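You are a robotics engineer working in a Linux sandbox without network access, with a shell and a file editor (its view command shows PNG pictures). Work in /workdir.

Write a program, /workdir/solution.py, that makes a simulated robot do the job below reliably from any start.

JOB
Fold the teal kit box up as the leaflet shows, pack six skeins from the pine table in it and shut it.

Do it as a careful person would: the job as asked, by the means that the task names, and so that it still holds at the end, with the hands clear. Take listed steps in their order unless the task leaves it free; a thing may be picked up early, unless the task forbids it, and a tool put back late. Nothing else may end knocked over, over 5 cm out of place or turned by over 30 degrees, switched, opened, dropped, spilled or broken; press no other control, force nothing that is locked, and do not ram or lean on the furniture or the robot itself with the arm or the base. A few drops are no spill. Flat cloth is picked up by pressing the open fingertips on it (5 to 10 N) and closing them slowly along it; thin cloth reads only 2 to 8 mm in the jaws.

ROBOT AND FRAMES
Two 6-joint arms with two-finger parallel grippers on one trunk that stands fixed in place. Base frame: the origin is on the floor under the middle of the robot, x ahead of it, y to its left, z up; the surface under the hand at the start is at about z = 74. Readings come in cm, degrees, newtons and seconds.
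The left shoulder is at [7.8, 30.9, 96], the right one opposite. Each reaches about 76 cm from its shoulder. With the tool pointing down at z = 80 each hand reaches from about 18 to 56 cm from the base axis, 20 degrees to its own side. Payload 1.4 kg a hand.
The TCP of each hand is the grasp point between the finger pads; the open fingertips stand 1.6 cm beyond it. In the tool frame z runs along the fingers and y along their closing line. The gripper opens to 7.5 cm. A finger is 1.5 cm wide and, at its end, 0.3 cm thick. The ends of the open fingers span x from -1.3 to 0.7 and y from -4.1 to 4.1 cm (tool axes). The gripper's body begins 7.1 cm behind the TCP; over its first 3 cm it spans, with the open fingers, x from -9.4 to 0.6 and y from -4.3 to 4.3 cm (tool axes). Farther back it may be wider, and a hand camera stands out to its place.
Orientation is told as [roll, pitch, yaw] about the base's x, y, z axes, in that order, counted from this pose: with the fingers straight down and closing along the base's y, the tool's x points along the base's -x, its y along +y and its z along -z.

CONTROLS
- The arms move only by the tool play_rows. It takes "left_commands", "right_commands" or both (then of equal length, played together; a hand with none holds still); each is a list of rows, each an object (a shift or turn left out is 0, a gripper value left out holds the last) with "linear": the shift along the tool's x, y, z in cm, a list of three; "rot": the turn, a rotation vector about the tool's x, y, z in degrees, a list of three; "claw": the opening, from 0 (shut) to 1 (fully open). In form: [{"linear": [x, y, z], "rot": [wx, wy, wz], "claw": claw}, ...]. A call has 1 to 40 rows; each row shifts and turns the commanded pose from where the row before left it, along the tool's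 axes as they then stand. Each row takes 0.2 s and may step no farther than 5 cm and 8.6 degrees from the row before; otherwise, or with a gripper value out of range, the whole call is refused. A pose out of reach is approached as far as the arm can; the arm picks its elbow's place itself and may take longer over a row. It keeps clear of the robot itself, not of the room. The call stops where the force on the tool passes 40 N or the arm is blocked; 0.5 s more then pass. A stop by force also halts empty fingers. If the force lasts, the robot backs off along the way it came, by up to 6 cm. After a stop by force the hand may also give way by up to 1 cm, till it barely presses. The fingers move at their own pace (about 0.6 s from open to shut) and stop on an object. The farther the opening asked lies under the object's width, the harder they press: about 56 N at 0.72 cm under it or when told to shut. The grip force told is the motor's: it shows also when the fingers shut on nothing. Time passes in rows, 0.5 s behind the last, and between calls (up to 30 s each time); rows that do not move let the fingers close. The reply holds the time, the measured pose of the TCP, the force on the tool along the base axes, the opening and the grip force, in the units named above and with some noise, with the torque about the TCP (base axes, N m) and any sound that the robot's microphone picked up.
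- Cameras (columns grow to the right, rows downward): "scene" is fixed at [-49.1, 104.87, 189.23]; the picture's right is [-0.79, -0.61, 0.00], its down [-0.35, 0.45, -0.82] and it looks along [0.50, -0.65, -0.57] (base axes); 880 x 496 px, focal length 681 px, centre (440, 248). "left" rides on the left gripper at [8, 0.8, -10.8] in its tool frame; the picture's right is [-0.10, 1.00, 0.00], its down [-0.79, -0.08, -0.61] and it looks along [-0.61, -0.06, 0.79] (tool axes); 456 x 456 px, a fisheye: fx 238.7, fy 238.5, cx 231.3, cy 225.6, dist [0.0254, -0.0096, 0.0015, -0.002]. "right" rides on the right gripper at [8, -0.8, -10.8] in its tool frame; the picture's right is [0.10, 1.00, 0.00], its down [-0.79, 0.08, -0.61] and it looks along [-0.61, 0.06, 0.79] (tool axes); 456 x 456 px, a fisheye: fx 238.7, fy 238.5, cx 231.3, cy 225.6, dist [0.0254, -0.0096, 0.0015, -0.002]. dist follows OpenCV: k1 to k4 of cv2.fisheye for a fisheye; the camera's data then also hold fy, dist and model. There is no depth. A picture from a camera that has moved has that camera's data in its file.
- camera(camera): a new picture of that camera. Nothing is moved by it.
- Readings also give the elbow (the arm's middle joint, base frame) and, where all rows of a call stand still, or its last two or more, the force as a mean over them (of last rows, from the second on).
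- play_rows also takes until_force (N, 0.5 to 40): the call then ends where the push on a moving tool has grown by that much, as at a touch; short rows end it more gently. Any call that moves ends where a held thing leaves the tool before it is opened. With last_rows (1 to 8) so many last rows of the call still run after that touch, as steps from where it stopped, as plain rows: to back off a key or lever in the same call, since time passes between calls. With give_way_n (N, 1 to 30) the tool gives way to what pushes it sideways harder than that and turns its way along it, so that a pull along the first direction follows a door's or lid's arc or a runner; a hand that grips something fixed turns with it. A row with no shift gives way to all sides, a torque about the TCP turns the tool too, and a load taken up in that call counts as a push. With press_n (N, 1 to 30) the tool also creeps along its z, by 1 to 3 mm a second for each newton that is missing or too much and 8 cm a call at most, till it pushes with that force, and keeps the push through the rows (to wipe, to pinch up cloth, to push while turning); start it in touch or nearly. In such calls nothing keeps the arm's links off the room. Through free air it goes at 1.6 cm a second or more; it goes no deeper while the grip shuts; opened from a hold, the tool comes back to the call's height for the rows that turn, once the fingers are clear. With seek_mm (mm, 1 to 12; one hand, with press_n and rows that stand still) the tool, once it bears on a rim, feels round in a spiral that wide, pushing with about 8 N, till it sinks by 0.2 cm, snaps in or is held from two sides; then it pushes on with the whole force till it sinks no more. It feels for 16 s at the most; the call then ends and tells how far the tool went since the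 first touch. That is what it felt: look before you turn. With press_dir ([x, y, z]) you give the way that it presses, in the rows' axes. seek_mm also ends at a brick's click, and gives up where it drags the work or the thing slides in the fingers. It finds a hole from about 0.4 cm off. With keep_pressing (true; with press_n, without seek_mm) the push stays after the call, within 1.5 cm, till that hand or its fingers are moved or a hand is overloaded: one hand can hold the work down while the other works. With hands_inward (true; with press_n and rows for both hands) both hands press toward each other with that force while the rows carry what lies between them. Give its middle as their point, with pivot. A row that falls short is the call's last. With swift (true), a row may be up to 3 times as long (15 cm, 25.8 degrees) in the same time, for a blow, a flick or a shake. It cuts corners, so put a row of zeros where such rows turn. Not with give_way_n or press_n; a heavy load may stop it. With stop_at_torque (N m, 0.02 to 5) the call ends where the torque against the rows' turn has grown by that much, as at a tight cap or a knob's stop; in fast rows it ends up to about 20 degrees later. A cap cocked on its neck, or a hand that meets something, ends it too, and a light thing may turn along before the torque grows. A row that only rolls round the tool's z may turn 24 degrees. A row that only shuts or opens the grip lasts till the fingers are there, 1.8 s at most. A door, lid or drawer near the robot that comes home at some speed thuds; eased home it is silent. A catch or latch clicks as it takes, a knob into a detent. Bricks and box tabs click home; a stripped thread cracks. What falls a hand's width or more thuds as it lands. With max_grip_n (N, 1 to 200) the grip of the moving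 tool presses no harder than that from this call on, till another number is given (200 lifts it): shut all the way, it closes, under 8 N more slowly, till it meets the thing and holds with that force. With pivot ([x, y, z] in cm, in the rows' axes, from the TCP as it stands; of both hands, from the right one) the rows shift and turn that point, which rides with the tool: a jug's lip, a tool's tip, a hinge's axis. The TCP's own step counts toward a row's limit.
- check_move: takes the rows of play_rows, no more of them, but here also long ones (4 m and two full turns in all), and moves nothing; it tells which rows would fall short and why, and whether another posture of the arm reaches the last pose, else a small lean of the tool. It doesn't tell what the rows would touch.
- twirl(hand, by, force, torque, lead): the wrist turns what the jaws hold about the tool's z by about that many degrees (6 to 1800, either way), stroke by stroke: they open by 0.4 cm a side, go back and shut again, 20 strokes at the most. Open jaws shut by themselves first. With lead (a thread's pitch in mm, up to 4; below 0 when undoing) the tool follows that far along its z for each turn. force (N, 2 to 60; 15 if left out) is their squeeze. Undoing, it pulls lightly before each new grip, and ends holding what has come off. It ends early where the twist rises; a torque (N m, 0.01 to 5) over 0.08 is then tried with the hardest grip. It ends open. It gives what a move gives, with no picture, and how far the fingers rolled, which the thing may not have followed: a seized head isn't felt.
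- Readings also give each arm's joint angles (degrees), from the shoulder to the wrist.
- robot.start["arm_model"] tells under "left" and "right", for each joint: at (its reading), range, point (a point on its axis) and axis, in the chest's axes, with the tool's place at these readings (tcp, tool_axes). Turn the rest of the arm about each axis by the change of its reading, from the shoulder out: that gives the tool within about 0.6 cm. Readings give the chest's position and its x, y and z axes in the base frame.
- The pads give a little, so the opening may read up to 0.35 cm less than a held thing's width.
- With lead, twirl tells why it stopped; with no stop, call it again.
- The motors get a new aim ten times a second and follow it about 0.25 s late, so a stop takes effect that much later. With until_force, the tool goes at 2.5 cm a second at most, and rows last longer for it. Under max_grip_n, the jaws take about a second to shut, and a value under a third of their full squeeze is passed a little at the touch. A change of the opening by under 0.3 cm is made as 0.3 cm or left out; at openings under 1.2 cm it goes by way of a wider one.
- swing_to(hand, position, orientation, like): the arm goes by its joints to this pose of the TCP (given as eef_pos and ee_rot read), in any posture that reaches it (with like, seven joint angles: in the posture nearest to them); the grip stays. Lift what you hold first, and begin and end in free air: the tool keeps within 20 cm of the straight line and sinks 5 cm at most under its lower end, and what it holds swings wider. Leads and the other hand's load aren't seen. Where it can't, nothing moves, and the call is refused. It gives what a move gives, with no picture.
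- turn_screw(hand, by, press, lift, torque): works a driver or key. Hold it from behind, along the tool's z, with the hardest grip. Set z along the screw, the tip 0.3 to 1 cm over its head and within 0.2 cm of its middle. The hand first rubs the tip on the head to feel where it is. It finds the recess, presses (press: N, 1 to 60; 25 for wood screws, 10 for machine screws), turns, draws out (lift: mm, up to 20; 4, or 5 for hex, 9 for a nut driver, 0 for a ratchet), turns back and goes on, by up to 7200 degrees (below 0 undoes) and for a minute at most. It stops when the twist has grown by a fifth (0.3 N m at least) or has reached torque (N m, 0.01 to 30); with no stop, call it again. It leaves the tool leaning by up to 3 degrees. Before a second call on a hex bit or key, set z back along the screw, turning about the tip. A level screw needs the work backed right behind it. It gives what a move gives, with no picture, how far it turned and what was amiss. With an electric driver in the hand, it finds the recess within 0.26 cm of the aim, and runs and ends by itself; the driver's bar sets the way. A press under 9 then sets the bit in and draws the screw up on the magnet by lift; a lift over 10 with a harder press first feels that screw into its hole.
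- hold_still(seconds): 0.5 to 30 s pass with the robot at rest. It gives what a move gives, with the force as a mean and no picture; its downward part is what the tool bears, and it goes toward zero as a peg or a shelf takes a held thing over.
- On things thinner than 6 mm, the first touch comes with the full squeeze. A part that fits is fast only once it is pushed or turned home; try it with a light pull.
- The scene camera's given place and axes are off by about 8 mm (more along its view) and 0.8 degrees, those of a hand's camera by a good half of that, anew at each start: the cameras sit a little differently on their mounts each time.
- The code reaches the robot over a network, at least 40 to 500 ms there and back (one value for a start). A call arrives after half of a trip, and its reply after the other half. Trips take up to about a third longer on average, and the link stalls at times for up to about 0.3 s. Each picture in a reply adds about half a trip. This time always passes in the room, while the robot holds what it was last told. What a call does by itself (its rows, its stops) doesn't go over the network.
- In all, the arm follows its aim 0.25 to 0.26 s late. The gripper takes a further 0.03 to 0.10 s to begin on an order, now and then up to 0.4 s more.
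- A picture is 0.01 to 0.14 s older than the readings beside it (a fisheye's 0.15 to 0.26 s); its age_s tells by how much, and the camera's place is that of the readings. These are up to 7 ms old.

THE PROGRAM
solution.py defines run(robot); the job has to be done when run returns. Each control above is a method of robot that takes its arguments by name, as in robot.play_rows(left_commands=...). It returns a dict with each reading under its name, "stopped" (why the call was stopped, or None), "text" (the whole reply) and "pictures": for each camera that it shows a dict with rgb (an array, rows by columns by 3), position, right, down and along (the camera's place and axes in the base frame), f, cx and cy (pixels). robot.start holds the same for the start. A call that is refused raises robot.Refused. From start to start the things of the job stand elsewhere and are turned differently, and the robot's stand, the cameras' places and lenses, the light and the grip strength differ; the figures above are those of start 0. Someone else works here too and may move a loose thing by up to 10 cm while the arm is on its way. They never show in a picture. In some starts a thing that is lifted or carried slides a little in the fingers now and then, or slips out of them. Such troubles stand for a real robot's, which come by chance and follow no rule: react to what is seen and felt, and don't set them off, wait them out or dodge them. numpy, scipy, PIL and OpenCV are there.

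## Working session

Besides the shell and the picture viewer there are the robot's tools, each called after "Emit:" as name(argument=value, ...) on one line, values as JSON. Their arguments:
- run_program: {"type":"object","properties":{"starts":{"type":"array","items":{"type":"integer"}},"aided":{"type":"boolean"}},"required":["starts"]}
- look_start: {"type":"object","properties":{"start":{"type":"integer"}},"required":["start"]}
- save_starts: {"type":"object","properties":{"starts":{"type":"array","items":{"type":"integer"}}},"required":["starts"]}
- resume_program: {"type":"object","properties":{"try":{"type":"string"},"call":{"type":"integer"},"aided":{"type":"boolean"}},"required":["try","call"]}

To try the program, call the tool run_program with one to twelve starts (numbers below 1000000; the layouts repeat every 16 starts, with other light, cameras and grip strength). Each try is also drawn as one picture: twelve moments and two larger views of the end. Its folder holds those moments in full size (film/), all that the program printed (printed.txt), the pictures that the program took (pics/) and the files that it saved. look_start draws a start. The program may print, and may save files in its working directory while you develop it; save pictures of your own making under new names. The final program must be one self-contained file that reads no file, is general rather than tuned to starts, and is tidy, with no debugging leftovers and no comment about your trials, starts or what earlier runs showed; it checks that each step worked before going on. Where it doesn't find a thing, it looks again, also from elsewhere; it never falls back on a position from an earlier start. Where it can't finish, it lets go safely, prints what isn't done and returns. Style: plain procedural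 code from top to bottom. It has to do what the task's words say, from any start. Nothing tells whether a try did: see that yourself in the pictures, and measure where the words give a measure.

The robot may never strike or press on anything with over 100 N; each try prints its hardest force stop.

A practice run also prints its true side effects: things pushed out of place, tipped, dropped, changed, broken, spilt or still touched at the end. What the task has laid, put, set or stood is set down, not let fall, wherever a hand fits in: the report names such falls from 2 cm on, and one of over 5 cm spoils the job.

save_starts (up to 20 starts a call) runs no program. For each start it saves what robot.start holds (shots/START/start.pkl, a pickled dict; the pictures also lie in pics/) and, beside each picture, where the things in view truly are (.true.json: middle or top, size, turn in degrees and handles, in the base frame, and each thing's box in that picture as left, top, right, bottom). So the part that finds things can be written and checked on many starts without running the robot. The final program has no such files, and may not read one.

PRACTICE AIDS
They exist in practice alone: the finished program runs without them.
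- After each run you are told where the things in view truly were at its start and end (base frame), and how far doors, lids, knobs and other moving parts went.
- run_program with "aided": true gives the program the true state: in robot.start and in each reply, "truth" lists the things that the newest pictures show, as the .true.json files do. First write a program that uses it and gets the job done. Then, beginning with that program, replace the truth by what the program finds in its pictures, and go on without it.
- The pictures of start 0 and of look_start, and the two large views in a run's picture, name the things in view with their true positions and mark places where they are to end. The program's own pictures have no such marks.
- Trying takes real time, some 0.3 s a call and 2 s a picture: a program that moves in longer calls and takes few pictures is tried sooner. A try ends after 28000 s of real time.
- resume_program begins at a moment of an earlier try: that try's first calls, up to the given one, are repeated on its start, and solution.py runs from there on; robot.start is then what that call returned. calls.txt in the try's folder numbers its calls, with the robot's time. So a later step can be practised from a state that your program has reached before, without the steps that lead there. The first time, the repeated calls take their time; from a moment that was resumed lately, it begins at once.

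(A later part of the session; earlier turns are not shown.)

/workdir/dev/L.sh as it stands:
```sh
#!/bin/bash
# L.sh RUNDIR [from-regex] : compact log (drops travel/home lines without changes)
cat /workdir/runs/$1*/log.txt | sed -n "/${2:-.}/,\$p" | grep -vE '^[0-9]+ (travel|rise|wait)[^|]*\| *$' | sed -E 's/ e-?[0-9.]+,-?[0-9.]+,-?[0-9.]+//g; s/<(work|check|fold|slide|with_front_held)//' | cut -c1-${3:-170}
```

Emit:
run_program(starts=[1,2,3,4,5,6], aided=true)

```text
start 1: the program ran to its end; ended at 413 s after 260 calls; force stops 0; side effects: none; picture: runs/069_start1/film.png
truly, at the start (base frame, cm): teal kit box middle [37.3, -3.4, 74.1], turned -81.0 degrees; skein middle [36.5, 20.0, 75.3], turned -168.0 degrees; teal kit box inside top [37.4, -3.4, 74.3], turned -81.0 degrees; skein middle [45.1, 20.4, 75.3], turned -124.0 degrees; skein middle [57.9, 20.7, 75.3], turned -76.0 degrees; skein middle [52.0, -22.5, 75.3], turned 23.0 degrees; skein middle [36.9, -27.2, 75.3], turned -85.0 degrees; skein middle [44.2, -25.5, 75.3], turned -23.0 degrees; leaf pair middle [32.5, 47.2, 79.5], turned 0.0 degrees; leaf pair middle [32.5, 42.0, 79.5], turned 0.0 degrees; leaf pair middle [32.5, 52.4, 79.5], turned 0.0 degrees; leaf pair middle [32.5, 36.8, 79.5], turned 0.0 degrees; leaf stand middle [32.5, 47.2, 75.5], turned -90.0 degrees; leaf pair middle [32.5, 57.6, 79.5], turned 0.0 degrees; long flipper middle [29.2, -63.0, 74.9], turned -94.0 degrees; short flipper middle [38.6, -62.7, 75.0], turned -87.0 degrees
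truly, at the end (base frame, cm): teal kit box middle [40.4, -0.4, 74.2], turned -89.0 degrees; skein middle [30.1, 24.1, 75.3], turned -168.0 degrees; teal kit box inside top [40.5, -0.4, 74.3], turned -89.0 degrees; skein middle [36.9, 24.0, 75.3], turned -124.0 degrees; skein middle [43.7, 23.9, 75.3], turned -76.0 degrees; skein middle [52.0, -22.5, 75.3], turned 23.0 degrees; skein middle [36.9, -27.2, 75.3], turned -85.0 degrees; skein middle [44.2, -25.5, 75.3], turned -23.0 degrees; leaf pair middle [32.5, 36.8, 79.5], turned 0.0 degrees; leaf pair middle [32.5, 42.0, 79.5], turned 0.0 degrees; leaf pair middle [32.5, 47.2, 79.5], turned 0.0 degrees; teal kit box right side middle [40.5, -10.1, 76.5], turned to 90.2 degrees (shut 90.0, open 0.0); teal kit box left side middle [40.3, 9.2, 76.5], turned to 90.2 degrees (shut 90.0, open 0.0); teal kit box right front ear middle [33.8, -7.2, 76.5], turned to 88.7 degrees (shut 90.0, open 0.0); teal kit box left front ear middle [33.6, 6.2, 76.5], turned to 88.6 degrees (shut 90.0, open 0.0); leaf stand middle [32.5, 47.2, 75.5], turned -90.0 degrees
truly, parts that move: teal kit box left side turns from 90 (shut) to 0 (open) degrees: 0 at the start, 0 to 160.2 on the way, 90.2 at the end; teal kit box left front ear turns from 90 (shut) to 0 (open) degrees: -0 at the start, -76.8 to 150.5 on the way, 88.6 at the end; teal kit box left back ear turns from 90 (shut) to 0 (open) degrees: 0 at the start, -76.7 to 0.3 on the way, -42.8 at the end; teal kit box right front ear turns from 90 (shut) to 0 (open) degrees: -0 at the start, -77.6 to 150.7 on the way, 88.7 at the end; teal kit box right side turns from 90 (shut) to 0 (open) degrees: 0 at the start, 0 to 160.5 on the way, 90.2 at the end; teal kit box back wall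 turns from 90 (shut) to 0 (open) degrees: -0 at the start, -1 to 3.7 on the way, 0.2 at the end; teal kit box front wall turns from 90 (shut) to 0 (open) degrees: -0 at the start, -0 to 90.6 on the way, 52.1 at the end; teal kit box left lid wing turns from 90 (shut) to 0 (open) degrees: 0 at the start, 0 to 0 on the way, 0 at the end
GAVE UP GiveUp('the inner wall is not locked')

start 2: the program ran to its end; ended at 227 s after 156 calls; force stops 1, the hardest at 40 N; side effects: none; picture: runs/069_start2/film.png
truly, at the start (base frame, cm): teal kit box middle [32.5, -4.9, 74.1], turned -97.0 degrees; skein middle [47.7, -28.4, 75.3], turned -8.0 degrees; teal kit box inside top [32.6, -4.9, 74.3], turned -97.0 degrees; skein middle [41.2, 15.8, 75.3], turned -141.0 degrees; skein middle [27.2, -29.0, 75.3], turned -44.0 degrees; skein middle [32.3, 14.8, 75.3], turned -171.0 degrees; skein middle [62.3, 9.3, 75.3], turned -82.0 degrees; skein middle [36.8, -28.5, 75.3], turned -7.0 degrees; teal kit box left side middle [34.0, 7.1, 74.1], turned to 0.0 degrees (shut 90.0, open 0.0); teal kit box left front ear middle [24.6, 8.2, 74.1], turned to -0.0 degrees (shut 90.0, open 0.0); teal kit box right back ear middle [40.1, -17.9, 74.1], turned to 0.0 degrees (shut 90.0, open 0.0); teal kit box left back ear middle [43.1, 5.9, 74.1], turned to 0.0 degrees (shut 90.0, open 0.0); teal kit box right side middle [30.9, -16.8, 74.1], turned to 0.0 degrees (shut 90.0, open 0.0); teal kit box front wall middle [23.2, -3.7, 74.1], turned to -0.0 degrees (shut 90.0, open 0.0); teal kit box right lid wing middle [49.2, -18.1, 74.1], turned to 0.0 degrees (shut 90.0, open 0.0); teal kit box wall top middle [20.6, -3.4, 74.1], turned to -0.0 degrees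 (shut 90.0, open 0.0)
truly, at the end (base frame, cm): teal kit box middle [32.5, -4.8, 74.2], turned -97.0 degrees; skein middle [32.1, 20.1, 75.3], turned -168.0 degrees; teal kit box inside top [32.6, -4.8, 74.3], turned -97.0 degrees; skein middle [24.4, 20.0, 75.3], turned -141.0 degrees; skein middle [38.4, 20.0, 75.3], turned -62.0 degrees; skein middle [27.2, -29.0, 75.3], turned -44.0 degrees; skein middle [36.8, -28.5, 75.3], turned -7.0 degrees; skein middle [47.7, -28.4, 75.3], turned -8.0 degrees; leaf pair middle [27.5, 31.8, 79.5], turned 0.0 degrees; teal kit box front wall middle [23.3, -3.7, 74.2], turned to 0.0 degrees (shut 90.0, open 0.0); leaf pair middle [27.5, 37.0, 79.5], turned 0.0 degrees; teal kit box wall top middle [20.6, -3.3, 74.2], turned to -0.0 degrees (shut 90.0, open 0.0); teal kit box right side middle [30.9, -16.7, 74.5], turned to 8.6 degrees (shut 90.0, open 0.0); teal kit box right front ear middle [21.5, -15.5, 74.5], turned to 0.0 degrees (shut 90.0, open 0.0); teal kit box inner wall middle [18.0, -3.0, 74.2], turned to -0.0 degrees (shut 90.0, open 0.0); teal kit box back wall middle [41.7, -6.0, 74.2], turned to 0.0 degrees (shut 90.0, open 0.0)
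truly, parts that move: teal kit box left side turns from 90 (shut) to 0 (open) degrees: 0 at the start, 0 to 0 on the way, 0 at the end; teal kit box left front ear turns from 90 (shut) to 0 (open) degrees: -0 at the start, -0 to -0 on the way, 0 at the end; teal kit box right back ear turns from 90 (shut) to 0 (open) degrees: 0 at the start, 0 to 0 on the way, 0 at the end; teal kit box left back ear turns from 90 (shut) to 0 (open) degrees: 0 at the start, 0 to 0 on the way, 0 at the end; teal kit box right side turns from 90 (shut) to 0 (open) degrees: 0 at the start, 0 to 25.2 on the way, 8.6 at the end; teal kit box front wall turns from 90 (shut) to 0 (open) degrees: -0 at the start, -0 to -0 on the way, 0 at the end; teal kit box right lid wing turns from 90 (shut) to 0 (open) degrees: 0 at the start, 0 to 0 on the way, 0 at the end; teal kit box wall top turns from 90 (shut) to 0 (open) degrees: -0 at the start, -0 to -0 on the way, -0 at the end
GAVE UP GiveUp('the box could not be made out')

start 3: the program ran to its end; ended at 1358 s after 826 calls; force stops 0; side effects: none; picture: runs/069_start3/film.png
truly, at the start (base frame, cm): teal kit box middle [39.6, -1.9, 74.1], turned -110.0 degrees; skein middle [29.2, -20.4, 75.3], turned -94.0 degrees; teal kit box inside top [39.7, -1.9, 74.3], turned -110.0 degrees; skein middle [50.9, -26.3, 75.3], turned 29.0 degrees; skein middle [28.3, 20.6, 75.3], turned -148.0 degrees; skein middle [40.6, -24.9, 75.3], turned -34.0 degrees; skein middle [48.2, 21.3, 75.3], turned -133.0 degrees; skein middle [69.5, 10.7, 75.3], turned -111.0 degrees; leaf pair middle [32.5, 52.4, 79.5], turned 0.0 degrees; leaf pair middle [32.5, 47.2, 79.5], turned 0.0 degrees; leaf pair middle [32.5, 57.6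, 79.5], turned 0.0 degrees; leaf pair middle [32.5, 42.0, 79.5], turned 0.0 degrees; leaf stand middle [32.5, 47.2, 75.5], turned -90.0 degrees; teal kit box right side middle [35.5, -13.2, 74.1], turned to 0.0 degrees (shut 90.0, open 0.0); leaf pair middle [32.5, 36.8, 79.5], turned 0.0 degrees; teal kit box right back ear middle [44.2, -16.3, 74.1], turned to 0.0 degrees (shut 90.0, open 0.0)
truly, at the end (base frame, cm): teal kit box middle [32.0, 0.6, 74.1], turned -91.0 degrees; skein middle [30.0, 6.5, 75.6], turned -153.0 degrees; teal kit box inside top [32.1, 0.6, 74.3], turned -91.0 degrees; skein middle [29.8, 0.4, 75.6], turned -95.0 degrees; skein middle [35.1, 0.9, 75.6], turned -90.0 degrees; skein middle [35.4, 6.8, 75.6], turned -133.0 degrees; skein middle [34.7, -4.9, 75.6], turned 29.0 degrees; skein middle [29.1, -5.4, 75.6], turned -32.0 degrees; teal kit box lid flap middle [37.3, 0.5, 91.0], turned to 59.9 degrees (shut 90.0, open 0.0); teal kit box wall top middle [25.4, 0.7, 78.9], turned to 79.4 degrees (shut 90.0, open 0.0); teal kit box lid middle [40.5, 0.5, 84.1], turned to 50.3 degrees (shut 90.0, open 0.0); teal kit box left lid wing middle [38.8, 9.6, 84.0], turned to 93.8 degrees (shut 90.0, open 0.0); teal kit box inner wall middle [25.7, 0.7, 76.7], turned to 99.6 degrees (shut 90.0, open 0.0); teal kit box front wall middle [25.0, 0.7, 76.5], turned to 89.5 degrees (shut 90.0, open 0.0); teal kit box right lid wing middle [38.5, -8.6, 84.0], turned to 93.9 degrees (shut 90.0, open 0.0); teal kit box left side middle [32.1, 10.3, 76.5], turned to 89.1 degrees (shut 90.0, open 0.0)
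truly, parts that move: teal kit box right side turns from 90 (shut) to 0 (open) degrees: 0 at the start, 0 to 160.5 on the way, 90.3 at the end; teal kit box right back ear turns from 90 (shut) to 0 (open) degrees: 0 at the start, -77.5 to 151.1 on the way, 88.9 at the end; teal kit box right front ear turns from 90 (shut) to 0 (open) degrees: -0 at the start, -77.5 to 151 on the way, 89.6 at the end; teal kit box left front ear turns from 90 (shut) to 0 (open) degrees: -0 at the start, -77 to 151.6 on the way, 89.6 at the end; teal kit box back wall turns from 90 (shut) to 0 (open) degrees: -0 at the start, -0.8 to 90.5 on the way, 51.7 at the end; teal kit box left side turns from 90 (shut) to 0 (open) degrees: 0 at the start, 0 to 160.3 on the way, 89.1 at the end; teal kit box front wall turns from 90 (shut) to 0 (open) degrees: -0 at the start, -0 to 90.6 on the way, 89.5 at the end; teal kit box wall top turns from 90 (shut) to 0 (open) degrees: -0 at the start, -0.3 to 98.3 on the way, 79.4 at the end
GAVE UP GiveUp('the box could not be made out')

start 4: the program ran to its end; ended at 270 s after 150 calls; force stops 0; side effects: none; picture: runs/069_start4/film.png
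truly, at the start (base frame, cm): teal kit box middle [41.4, -5.2, 74.1], turned -118.0 degrees; skein middle [61.7, 10.8, 75.3], turned -101.0 degrees; teal kit box inside top [41.6, -5.3, 74.3], turned -118.0 degrees; skein middle [39.4, -27.3, 75.3], turned -83.0 degrees; skein middle [64.7, 3.4, 75.3], turned -172.0 degrees; skein middle [47.4, -33.9, 75.3], turned -48.0 degrees; skein middle [56.2, -31.9, 75.3], turned 17.0 degrees; skein middle [45.4, 17.5, 75.3], turned 161.0 degrees; long flipper middle [34.2, -68.0, 74.9], turned -94.0 degrees; short flipper middle [43.6, -67.7, 75.0], turned -87.0 degrees; teal kit box inner wall middle [28.5, 1.6, 74.1], turned to -0.0 degrees (shut 90.0, open 0.0); teal kit box wall top middle [30.9, 0.4, 74.1], turned to -0.0 degrees (shut 90.0, open 0.0); teal kit box front wall middle [33.2, -0.9, 74.1], turned to -0.0 degrees (shut 90.0, open 0.0); teal kit box left front ear middle [38.7, 9.8, 74.1], turned to -0.0 degrees (shut 90.0, open 0.0); short flipper middle [31.6, -78.7, 75.0], turned -87.0 degrees; turtle tail middle [52.5, -65.8, 74.8], turned -90.0 degrees
truly, at the end (base frame, cm): teal kit box middle [41.7, -4.8, 74.2], turned -118.0 degrees; skein middle [29.7, 19.9, 75.3], turned 160.0 degrees; teal kit box inside top [41.9, -4.8, 74.3], turned -118.0 degrees; skein middle [36.3, 20.1, 75.3], turned -82.0 degrees; skein middle [42.7, 20.3, 75.3], turned -158.0 degrees; skein middle [47.4, -33.9, 75.3], turned -48.0 degrees; skein middle [56.2, -31.9, 75.3], turned 17.0 degrees; skein middle [39.4, -27.3, 75.3], turned -83.0 degrees; leaf pair middle [37.5, 31.8, 79.5], turned 0.0 degrees; teal kit box front wall middle [33.6, -0.4, 74.2], turned to 0.0 degrees (shut 90.0, open 0.0); teal kit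 box right side middle [36.1, -15.4, 74.2], turned to 0.0 degrees (shut 90.0, open 0.0); leaf pair middle [37.5, 37.0, 79.5], turned 0.0 degrees; teal kit box wall top middle [31.2, 0.9, 74.2], turned to -0.0 degrees (shut 90.0, open 0.0); teal kit box right front ear middle [27.7, -10.9, 74.2], turned to 0.0 degrees (shut 90.0, open 0.0); teal kit box inner wall middle [28.9, 2.1, 74.2], turned to -0.0 degrees (shut 90.0, open 0.0); teal kit box back wall middle [49.9, -9.1, 74.2], turned to 0.0 degrees (shut 90.0, open 0.0)
truly, parts that move: teal kit box inner wall turns from 90 (shut) to 0 (open) degrees: -0 at the start, -0 to -0 on the way, -0 at the end; teal kit box wall top turns from 90 (shut) to 0 (open) degrees: -0 at the start, -0 to -0 on the way, -0 at the end; teal kit box front wall turns from 90 (shut) to 0 (open) degrees: -0 at the start, -0 to -0 on the way, 0 at the end; teal kit box left front ear turns from 90 (shut) to 0 (open) degrees: -0 at the start, -0 to -0 on the way, 0 at the end; teal kit box right side turns from 90 (shut) to 0 (open) degrees: 0 at the start, 0 to 0.1 on the way, 0 at the end; teal kit box right back ear turns from 90 (shut) to 0 (open) degrees: 0 at the start, 0 to 0 on the way, 0 at the end; teal kit box right front ear turns from 90 (shut) to 0 (open) degrees: -0 at the start, -0 to -0 on the way, 0 at the end; teal kit box left side turns from 90 (shut) to 0 (open) degrees: 0 at the start, 0 to 0 on the way, 0 at the end
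GAVE UP GiveUp('the box could not be made out')

start 5: the program ran to its end; ended at 472 s after 285 calls; force stops 0; side effects: none; picture: runs/069_start5/film.png
truly, at the start (base frame, cm): teal kit box middle [47.1, -2.3, 74.1], turned -88.0 degrees; skein middle [30.9, 13.0, 75.3], turned 147.0 degrees; teal kit box inside top [47.2, -2.3, 74.3], turned -88.0 degrees; skein middle [44.4, 17.7, 75.3], turned -140.0 degrees; skein middle [52.2, -22.7, 75.3], turned 16.0 degrees; skein middle [38.3, -24.4, 75.3], turned -21.0 degrees; skein middle [28.9, -29.2, 75.3], turned -46.0 degrees; skein middle [53.7, 18.0, 75.3], turned -116.0 degrees; leaf pair middle [32.5, 42.2, 79.5], turned 0.0 degrees; leaf pair middle [32.5, 47.4, 79.5], turned 0.0 degrees; leaf pair middle [32.5, 37.0, 79.5], turned 0.0 degrees; leaf pair middle [32.5, 52.6, 79.5], turned 0.0 degrees; leaf stand middle [32.5, 42.2, 75.5], turned -90.0 degrees; teal kit box right front ear middle [38.0, -14.6, 74.1], turned to -0.0 degrees (shut 90.0, open 0.0); leaf pair middle [32.5, 31.8, 79.5], turned 0.0 degrees; teal kit box right side middle [47.5, -14.3, 74.1], turned to 0.0 degrees (shut 90.0, open 0.0)
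truly, at the end (base frame, cm): teal kit box middle [40.9, -3.9, 74.2], turned -91.0 degrees; skein middle [29.8, 19.9, 75.3], turned 146.0 degrees; teal kit box inside top [41.1, -3.9, 74.3], turned -91.0 degrees; skein middle [30.1, -35.7, 75.3], turned -24.0 degrees; skein middle [37.1, 19.9, 75.3], turned -140.0 degrees; skein middle [35.7, -27.9, 75.3], turned 16.0 degrees; skein middle [28.9, -29.2, 75.3], turned -46.0 degrees; leaf pair middle [32.5, 31.8, 79.5], turned 0.0 degrees; leaf pair middle [32.5, 37.0, 79.5], turned 0.0 degrees; leaf pair middle [32.5, 42.2, 79.5], turned 0.0 degrees; teal kit box right side middle [40.7, -13.6, 76.5], turned to 90.2 degrees (shut 90.0, open 0.0); teal kit box right front ear middle [34.1, -10.5, 76.5], turned to 88.8 degrees (shut 90.0, open 0.0); leaf stand middle [32.5, 42.2, 75.5], turned -90.0 degrees; leaf pair middle [32.5, 47.4, 79.5], turned 0.0 degrees; teal kit box right back ear middle [49.2, -15.5, 76.5], turned to -42.2 degrees (shut 90.0, open 0.0); teal kit box inner wall middle [33.5, -3.8, 79.3], turned to 53.1 degrees (shut 90.0, open 0.0)
truly, parts that move: teal kit box right front ear turns from 90 (shut) to 0 (open) degrees: -0 at the start, -76 to 150.8 on the way, 88.8 at the end; teal kit box right side turns from 90 (shut) to 0 (open) degrees: 0 at the start, 0 to 160 on the way, 90.2 at the end; teal kit box wall top turns from 90 (shut) to 0 (open) degrees: -0 at the start, -0.2 to 98.4 on the way, 54.9 at the end; teal kit box front wall turns from 90 (shut) to 0 (open) degrees: -0 at the start, -0 to 90.6 on the way, 52.2 at the end; teal kit box left front ear turns from 90 (shut) to 0 (open) degrees: -0 at the start, -75.4 to 150.7 on the way, 88.8 at the end; teal kit box left side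 turns from 90 (shut) to 0 (open) degrees: 0 at the start, 0 to 159.8 on the way, 90.2 at the end; teal kit box inner wall turns from 90 (shut) to 0 (open) degrees: 0 at the start, 0 to 91.5 on the way, 53.1 at the end; teal kit box left back ear turns from 90 (shut) to 0 (open) degrees: 0 at the start, -75.3 to 0 on the way, -41.8 at the end
GAVE UP GiveUp('the inner wall is not locked')

start 6: the program ran to its end; ended at 236 s after 168 calls; force stops 1, the hardest at 45 N; side effects: none; picture: runs/069_start6/film.png
truly, at the start (base frame, cm): teal kit box middle [32.4, -3.8, 74.1], turned -96.0 degrees; skein middle [61.5, 10.8, 75.3], turned -134.0 degrees; teal kit box inside top [32.6, -3.8, 74.3], turned -96.0 degrees; skein middle [39.5, -28.5, 75.3], turned -20.0 degrees; skein middle [29.8, 15.1, 75.3], turned 171.0 degrees; skein middle [31.6, -27.8, 75.3], turned -54.0 degrees; skein middle [42.7, 17.7, 75.3], turned -147.0 degrees; skein middle [47.1, -33.2, 75.3], turned 12.0 degrees; teal kit box left front ear middle [24.2, 9.1, 74.1], turned to -0.0 degrees (shut 90.0, open 0.0); teal kit box front wall middle [23.2, -2.8, 74.1], turned to -0.0 degrees (shut 90.0, open 0.0); teal kit box left side middle [33.7, 8.2, 74.1], turned to 0.0 degrees (shut 90.0, open 0.0); teal kit box wall top middle [20.5, -2.5, 74.1], turned to -0.0 degrees (shut 90.0, open 0.0); teal kit box inner wall middle [17.9, -2.3, 74.1], turned to -0.0 degrees (shut 90.0, open 0.0); teal kit box right side middle [31.1, -15.7, 74.1], turned to 0.0 degrees (shut 90.0, open 0.0); teal kit box right back ear middle [40.3, -16.7, 74.1], turned to 0.0 degrees (shut 90.0, open 0.0); teal kit box left back ear middle [42.8, 7.2, 74.1], turned to 0.0 degrees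 (shut 90.0, open 0.0)
truly, at the end (base frame, cm): teal kit box middle [32.4, -3.7, 74.2], turned -96.0 degrees; skein middle [29.9, 19.9, 75.3], turned 171.0 degrees; teal kit box inside top [32.6, -3.8, 74.3], turned -96.0 degrees; skein middle [36.8, 19.7, 75.3], turned -148.0 degrees; skein middle [32.8, 28.7, 75.3], turned -120.0 degrees; skein middle [31.6, -27.8, 75.3], turned -54.0 degrees; skein middle [47.1, -33.2, 75.3], turned 12.0 degrees; skein middle [39.5, -28.5, 75.3], turned -20.0 degrees; leaf pair middle [27.5, 31.8, 79.5], turned 1.0 degrees; teal kit box front wall middle [23.2, -2.8, 74.2], turned to 0.0 degrees (shut 90.0, open 0.0); teal kit box wall top middle [20.5, -2.5, 74.2], turned to -0.0 degrees (shut 90.0, open 0.0); leaf pair middle [27.5, 37.0, 79.5], turned 0.0 degrees; teal kit box right side middle [31.1, -15.7, 74.4], turned to 6.6 degrees (shut 90.0, open 0.0); teal kit box right front ear middle [21.7, -14.7, 74.4], turned to 0.0 degrees (shut 90.0, open 0.0); teal kit box inner wall middle [17.9, -2.2, 74.2], turned to -0.0 degrees (shut 90.0, open 0.0); teal kit box back wall middle [41.6, -4.7, 74.2], turned to -0.0 degrees (shut 90.0, open 0.0)
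truly, parts that move: teal kit box left front ear turns from 90 (shut) to 0 (open) degrees: -0 at the start, -0 to -0 on the way, 0 at the end; teal kit box front wall turns from 90 (shut) to 0 (open) degrees: -0 at the start, -0 to -0 on the way, 0 at the end; teal kit box left side turns from 90 (shut) to 0 (open) degrees: 0 at the start, 0 to 0 on the way, 0 at the end; teal kit box wall top turns from 90 (shut) to 0 (open) degrees: -0 at the start, -0 to -0 on the way, -0 at the end; teal kit box inner wall turns from 90 (shut) to 0 (open) degrees: -0 at the start, -0 to -0 on the way, -0 at the end; teal kit box right side turns from 90 (shut) to 0 (open) degrees: 0 at the start, 0 to 27.7 on the way, 6.6 at the end; teal kit box right back ear turns from 90 (shut) to 0 (open) degrees: 0 at the start, 0 to 0 on the way, 0 at the end; teal kit box left back ear turns from 90 (shut) to 0 (open) degrees: 0 at the start, 0 to 0 on the way, 0 at the end
GAVE UP GiveUp('the box could not be made out')
```

```bash
cd /workdir; ls runs | tail -7; for d in runs/069*; do echo "== $d"; grep -E "MARK|GAVE|FINISHED|BACKOFF|TEXT" $d/log.txt | cut -c1-200; done
```

```text
068_start0
069_start1
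069_start2
069_start3
069_start4
069_start5
069_start6
== runs/069_start1
MARK get_ready call 93 time 122.3 | 
MARK fold_sides call 162 time 234.6 | sR=89 beR=-44 feR=-44 sL=95 beL=-43 feL=-43
MARK fold_front_ears call 202 time 317.9 | sR=90 beR=-44 feR=89 sL=91 beL=-43 feL=88
MARK start_front call 218 time 346.2 | sR=89 beR=-44 feR=88 sL=91 beL=-43 feL=88 front=21 rim=1
GAVE UP GiveUp('the inner wall is not locked')
== runs/069_start2
   BACKOFF Mishap('no skein in the jaws')
MARK get_ready call 120 time 161.4 | 
   TEXT ['stopped in row 3 (right hand): the force on the tool passed its limit at 40 N (the readings are from after the stop); the commanded pose is now the measured one']
   BACKOFF Mishap('stopped in row 3 (right hand): the force on the tool passed its limit at 40 N (the readings are from after the stop); the commanded pose is now the measured one')
GAVE UP GiveUp('the box could not be made out')
== runs/069_start3
MARK get_ready call 135 time 174.0 | 
MARK fold_sides call 202 time 289.0 | sR=90 beR=-44 feR=-44 sL=95 beL=-43 feL=-43
MARK fold_front_ears call 242 time 372.2 | sR=90 beR=-44 feR=90 sL=88 beL=-43 feL=90
MARK start_front call 258 time 400.1 | sR=90 beR=-44 feR=88 sL=88 beL=-43 feL=88 front=21
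   TEXT ['heard: click, click']
MARK lock_front call 302 time 468.6 | sR=90 beR=-44 feR=89 sL=90 beL=-43 feL=90 front=89 inner=99 rim=80
MARK fold_back_ears call 359 time 588.4 | sR=90 beR=89 feR=89 sL=90 beL=89 feL=90 front=89 inner=99 rim=80
MARK start_back call 375 time 620.7 | sR=90 beR=88 feR=89 sL=90 beL=88 feL=90 back=23 front=89 inner=99 rim=80 wR=1
MARK fold_left_wing call 442 time 754.7 | sR=90 beR=89 feR=90 sL=90 beL=89 feL=90 back=42 front=90 inner=100 rim=80 wR=1 wL=94
MARK fold_right_wing call 509 time 885.9 | sR=90 beR=89 feR=90 sL=90 beL=89 feL=90 back=45 front=90 inner=100 rim=80 wR=94 wL=94 flap=1
MARK fold_flap call 533 time 933.7 | sR=90 beR=89 feR=90 sL=90 beL=89 feL=90 back=43 front=90 inner=100 rim=80 wR=94 wL=94 lid=1 flap=54
   BACKOFF Mishap('no skein in the jaws')
MARK pack call 778 time 1270.3 | sR=90 beR=89 feR=90 sL=89 beL=89 feL=90 back=43 front=90 inner=100 rim=80 wR=94 wL=94 flap=54
GAVE UP GiveUp('the box could not be made out')
== runs/069_start4
MARK get_ready call 112 time 180.8 | 
GAVE UP GiveUp('the box could not be made out')
== runs/069_start5
MARK get_ready call 117 time 166.5 | 
MARK fold_sides call 187 time 287.0 | sR=90 beR=-42 feR=-42 sL=95 beL=-42 feL=-42
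MARK fold_front_ears call 227 time 374.3 | sR=89 beR=-42 feR=89 sL=89 beL=-42 feL=89
MARK start_front call 243 time 403.5 | sR=89 beR=-42 feR=88 sL=89 beL=-42 feL=89 front=21 rim=1
GAVE UP GiveUp('the inner wall is not locked')
== runs/069_start6
MARK get_ready call 124 time 163.0 | 
   TEXT ['stopped in row 3 (right hand): the force on the tool passed its limit at 45 N (the readings are from after the stop); the commanded pose is now the measured one']
   BACKOFF Mishap('stopped in row 3 (right hand): the force on the tool passed its limit at 45 N (the readings are from after the stop); the commanded pose is now the measured one')
GAVE UP GiveUp('the box could not be made out')
```

```bash
cd /workdir
for s in 2 6 4; do echo "=== $s"; dev/L.sh 069_start$s "MARK get_ready" 200 | head -60; grep CAL runs/069_start$s/log.txt; done
```

```text
=== 2
MARK get_ready call 120 time 161.4 | 
   LOOK#27 L confirm_place:952<hold_floor True 32.4,-4.8,-7.5 true 32.5,-4.9,74.1,-7.0,0.0 fit 134/0.85/0.00/0.11
123 hold_floor:1003<bend_side L -0.20,4.00,3.97 F-0,0,1 o0.0 | 
124 hold_floor:1004<bend_side L -0.80,4.39,-0.09 F-1,1,-19 o0.0 | 
   LOOK#28 R confirm_place:952<bend_side True 32.5,-4.8,-7.5 true 32.5,-4.9,74.1,-7.0,0.0 fit 149/0.88/0.00/0.12
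127 bend_side:1024 R -0.02,15.47,1.39 F-0,0,-0 o7.5 | 
128 bend_side:1025 R -0.16,14.02,-0.20 F0,-9,-3 o7.5 | 
129 bend_side:1027 R -0.19,13.62,1.76 F0,-10,2 o7.5 | sR=25
130 bend_side:1031 R 0.12,15.42,0.71 F0,-0,0 o7.5 | sR=9
131 bend_side:1035 R -0.15,15.60,-0.11 F-0,0,1 o7.5 | 
132 bend_side:1036 R -0.21,15.44,-0.07 F-2,-20,-27 o7.5 | box 32.5,-4.9,74.2,-7.0,0.0 
   TEXT ['stopped in row 3 (right hand): the force on the tool passed its limit at 40 N (the readings are from after the stop); the commanded pose is now the measured one']
   BACKOFF Mishap('stopped in row 3 (right hand): the force on the tool passed its limit at 40 N (the readings are from after the stop); the commanded pose is now the measured one')
133 rise:607<back_off:788 L -0.67,3.52,0.64 F-0,1,-0 o1.2 | box 32.5,-4.8,74.1,-7.0,0.0 
138 rise:607<back_off:790 L -1.29,3.76,16.54 F1,4,7 o1.2 | box 32.5,-4.8,74.2,-7.0,0.0 
   LOOK#29 R inspect:734ed False 32.5,-4.9,-7.6 true 32.5,-4.8,74.2,-7.0,0.0 sR=91.0(8.6) feR=0.0(0.0) beR=0.0(0.0) fit 161/0.94/0.00/0.14
   LOOK#30 R inspect:734ed False 32.4,-4.8,-7.7 true 32.5,-4.8,74.2,-7.0,0.0 sR=91.0(8.6) feR=0.0(0.0) beR=0.0(0.0) fit 163/0.95/0.00/0.13
   LOOK#31 R inspect:734ed False 32.6,-4.9,-7.6 true 32.5,-4.8,74.2,-7.0,0.0 sR=91.0(8.6) feR=0.0(0.0?) beR=0.0(0.0) fit 170/0.92/0.00/0.13
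   LOOK#32 R inspect:734ed False 32.3,-4.7,-7.5 true 32.5,-4.8,74.2,-7.0,0.0 sR=91.0(8.6) feR=0.0(0.0) beR=0.0(0.0?) fit 131/0.97/0.00/0.14
   LOOK#33 R inspect:734ed False 32.5,-4.8,-7.7 true 32.5,-4.8,74.2,-7.0,0.0 sR=91.0(8.6) feR=0.0(0.0) beR=0.0(0.0) fit 163/0.95/0.00/0.14
   LOOK#34 R inspect:734ed False 32.4,-4.8,-7.7 true 32.5,-4.8,74.2,-7.0,0.0 sR=91.0(8.6) feR=0.0(0.0) beR=0.0(0.0) fit 165/0.94/0.00/0.13
   LOOK#35 R inspect:734ed False 32.6,-4.9,-7.7 true 32.5,-4.8,74.2,-7.0,0.0 sR=91.0(8.6) feR=0.0(0.0?) beR=0.0(0.0) fit 172/0.92/0.00/0.13
   LOOK#36 R inspect:734ed False 32.3,-4.7,-7.6 true 32.5,-4.8,74.2,-7.0,0.0 sR=91.0(8.6) feR=0.0(0.0) beR=0.0(0.0?) fit 134/0.99/0.00/0.14
GAVE UP GiveUp('the box could not be made out')
   CAL [7, 7] 0.36 32.5,-4.8,-7.6 -0.1,0.5,0.7,-4.2,0.4,-0.3,-1.3,0.0,0.5 -0.0,0.2,-0.1,-1.4,0.3,3.5,-0.7,-0.4,-0.1
=== 6
MARK get_ready call 124 time 163.0 | 
   LOOK#25 L confirm_place:952<hold_floor True 32.3,-3.7,-6.2 true 32.4,-3.8,74.1,-6.0,0.0 fit 140/0.86/0.00/0.11
127 hold_floor:1003<bend_side L -0.17,4.09,4.20 F0,-1,-1 o0.0 | 
128 hold_floor:1004<bend_side L -0.55,4.52,-0.07 F-0,-1,-22 o0.0 | 
   LOOK#26 R confirm_place:952<bend_side True 32.4,-3.7,-6.4 true 32.4,-3.8,74.1,-6.0,0.0 fit 115/0.86/0.00/0.12
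131 bend_side:1024 R -0.16,15.48,1.38 F0,0,1 o7.5 | 
132 bend_side:1025 R -0.06,14.14,-0.12 F0,-9,-3 o7.5 | 
133 bend_side:1027 R -0.06,13.81,1.64 F0,-10,3 o7.5 | sR=22
134 bend_side:1030 R -0.04,13.61,2.09 F0,-10,2 o7.5 | sR=28
135 bend_side:1031 R 0.11,15.69,0.36 F-0,0,1 o7.5 | sR=7
136 bend_side:1035 R -0.08,15.56,0.07 F-0,-1,-2 o7.5 | 
137 bend_side:1036 R 0.27,14.50,0.13 F-0,-17,-20 o7.5 | box 32.4,-3.8,74.2,-6.0,0.0 
   TEXT ['stopped in row 3 (right hand): the force on the tool passed its limit at 45 N (the readings are from after the stop); the commanded pose is now the measured one']
   BACKOFF Mishap('stopped in row 3 (right hand): the force on the tool passed its limit at 45 N (the readings are from after the stop); the commanded pose is now the measured one')
138 rise:607<back_off:788 L -0.53,3.76,0.65 F-0,0,-1 o1.2 | box 32.4,-3.7,74.1,-6.0,0.0 
143 rise:607<back_off:790 L -1.06,3.90,16.44 F0,3,6 o1.2 | box 32.4,-3.7,74.2,-6.0,0.0 
   LOOK#27 R inspect:734ed False 32.4,-3.6,-6.3 true 32.4,-3.7,74.2,-6.0,0.0 sR=91.0(6.6) feR=0.0(0.0) beR=0.0(0.0) fit 141/0.95/0.00/0.14
   LOOK#28 R inspect:734ed False 32.3,-3.5,-6.3 true 32.4,-3.7,74.2,-6.0,0.0 sR=91.0(6.6) feR=0.0(0.0) beR=0.0(0.0) fit 135/0.94/0.00/0.14
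   LOOK#29 R inspect:734ed False 32.4,-3.7,-6.4 true 32.4,-3.7,74.2,-6.0,0.0 sR=91.0(6.6) feR=0.0(0.0?) beR=0.0(0.0) fit 141/0.91/0.00/0.14
   LOOK#30 R inspect:734ed False 32.4,-3.4,-6.2 true 32.4,-3.7,74.2,-6.0,0.0 sR=91.0(6.6) feR=0.0(0.0) beR=0.0(0.0?) fit 107/0.99/0.00/0.14
   LOOK#31 R inspect:734ed False 32.4,-3.6,-6.2 true 32.4,-3.7,74.2,-6.0,0.0 sR=91.0(6.6) feR=0.0(0.0) beR=0.0(0.0) fit 141/0.95/0.00/0.14
   LOOK#32 R inspect:734ed False 32.4,-3.5,-6.3 true 32.4,-3.7,74.2,-6.0,0.0 sR=91.0(6.6) feR=0.0(0.0) beR=0.0(0.0) fit 133/0.92/0.00/0.14
   LOOK#33 R inspect:734ed False 32.4,-3.7,-6.3 true 32.4,-3.7,74.2,-6.0,0.0 sR=91.0(6.6) feR=0.0(0.0?) beR=0.0(0.0) fit 140/0.91/0.00/0.14
   LOOK#34 R inspect:734ed False 32.4,-3.4,-6.2 true 32.4,-3.7,74.2,-6.0,0.0 sR=91.0(6.6) feR=0.0(0.0) beR=0.0(0.0?) fit 111/0.98/0.00/0.14
GAVE UP GiveUp('the box could not be made out')
   CAL [7, 7] 0.28 32.5,-3.6,-6.2 0.0,0.4,0.5,-2.2,0.4,2.8,-0.6,0.4,0.2 0.1,0.4,0.1,2.1,1.8,1.3,0.9,0.1,-0.1
=== 4
MARK get_ready call 112 time 180.8 | 
   LOOK#25 L confirm_place:952<hold_floor True 41.2,-5.2,-28.0 true 41.4,-5.2,74.1,-28.0,0.0 fit 130/0.87/0.00/0.12
117 hold_floor:1003<bend_side L -0.08,3.77,4.31 F-1,1,2 o0.0 | 
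118 hold_floor:1004<bend_side L -0.55,4.04,-0.90 F2,0,-21 o0.0 | 
   LOOK#26 R confirm_place:952<bend_side False 41.2,-5.2,-27.9 true 41.4,-5.2,74.1,-28.0,0.0 fit 143/0.82/0.09/0.13
121 bend_side:1024 R -0.15,15.47,1.48 F0,0,0 o7.5 | 
122 bend_side:1025 R -0.20,14.05,-0.17 F0,-9,-2 o7.5 | box 41.5,-5.2,74.1,-28.0,0.0 
123 bend_side:1027 R 1.79,7.71,3.43 F-0,-2,2 o7.5 | box 41.6,-5.0,74.1,-28.0,0.0 
124 bend_side:1031 R -0.03,15.53,0.59 F0,0,0 o7.5 | 
125 bend_side:1035 R -0.07,15.57,-0.01 F0,1,1 o7.5 | 
126 bend_side:1036 R 0.12,13.73,-0.08 F-1,-10,-9 o7.5 | box 41.7,-4.8,74.1,-28.0,0.0 
127 bend_side:1037 R 0.82,9.83,4.22 F0,1,1 o7.5 | box 41.8,-4.8,74.1,-28.0,0.0 
128 bend_side:1042 R 0.15,6.24,1.72 F0,-0,0 o7.5 | 
129 bend_side:1046 R -0.21,6.69,0.23 F0,0,-1 o7.5 | 
130 wait:600<bend_side:1047 L -0.51,4.51,-0.92 F2,-0,-21 o0.0 R -0.21,6.67,0.23 F0,0,-0 o7.5 | box 41.7,-4.8,74.1,-28.0,0.0 
131 bend_side:1048 R 0.03,12.94,9.13 F0,0,-0 o7.5 | 
132 rise:607<let_go:795 L -0.17,3.90,9.81 F-0,1,1 o0.0 | box 41.7,-4.8,74.2,-28.0,0.0 
   LOOK#27 R inspect:734ed False 41.6,-4.8,-27.7 true 41.7,-4.8,74.2,-28.0,0.0 sR=91.0(0.0) feR=0.0(0.0) beR=0.0(0.0) fit 169/0.94/0.00/0.13
   LOOK#28 R inspect:734ed False 41.5,-4.6,-27.8 true 41.7,-4.8,74.2,-28.0,0.0 sR=91.0(0.0) feR=0.0(0.0) beR=0.0(0.0) fit 161/0.92/0.00/0.14
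   LOOK#29 R inspect:734ed False 41.6,-4.9,-27.7 true 41.7,-4.8,74.2,-28.0,0.0 sR=91.0(0.0) feR=0.0(0.0?) beR=0.0(0.0) fit 151/0.92/0.00/0.13
   LOOK#30 R inspect:734ed False 41.7,-4.7,-27.9 true 41.7,-4.8,74.2,-28.0,0.0 sR=91.0(0.0) feR=0.0(0.0) beR=0.0(0.0?) fit 159/0.96/0.00/0.13
   LOOK#31 R inspect:734ed False 41.6,-4.8,-27.7 true 41.7,-4.8,74.2,-28.0,0.0 sR=91.0(0.0) feR=0.0(0.0) beR=0.0(0.0) fit 172/0.95/0.00/0.13
   LOOK#32 R inspect:734ed False 41.5,-4.6,-27.8 true 41.7,-4.8,74.2,-28.0,0.0 sR=91.0(0.0) feR=0.0(0.0) beR=0.0(0.0) fit 169/0.93/0.00/0.15
   LOOK#33 R inspect:734ed False 41.6,-4.9,-27.7 true 41.7,-4.8,74.2,-28.0,0.0 sR=91.0(0.0) feR=0.0(0.0?) beR=0.0(0.0) fit 150/0.91/0.00/0.13
   LOOK#34 R inspect:734ed False 41.6,-4.7,-27.8 true 41.7,-4.8,74.2,-28.0,0.0 sR=91.0(0.0) feR=0.0(0.0) beR=0.0(0.0?) fit 161/0.95/0.00/0.13
GAVE UP GiveUp('the box could not be made out')
   CAL [7, 7] 0.45 41.2,-5.2,-27.9 -0.2,1.3,-1.0,5.2,-1.3,2.7,1.9,0.6,-0.3 0.3,-0.1,0.8,-0.6,1.5,1.9,-0.1,-0.0,0.0
```

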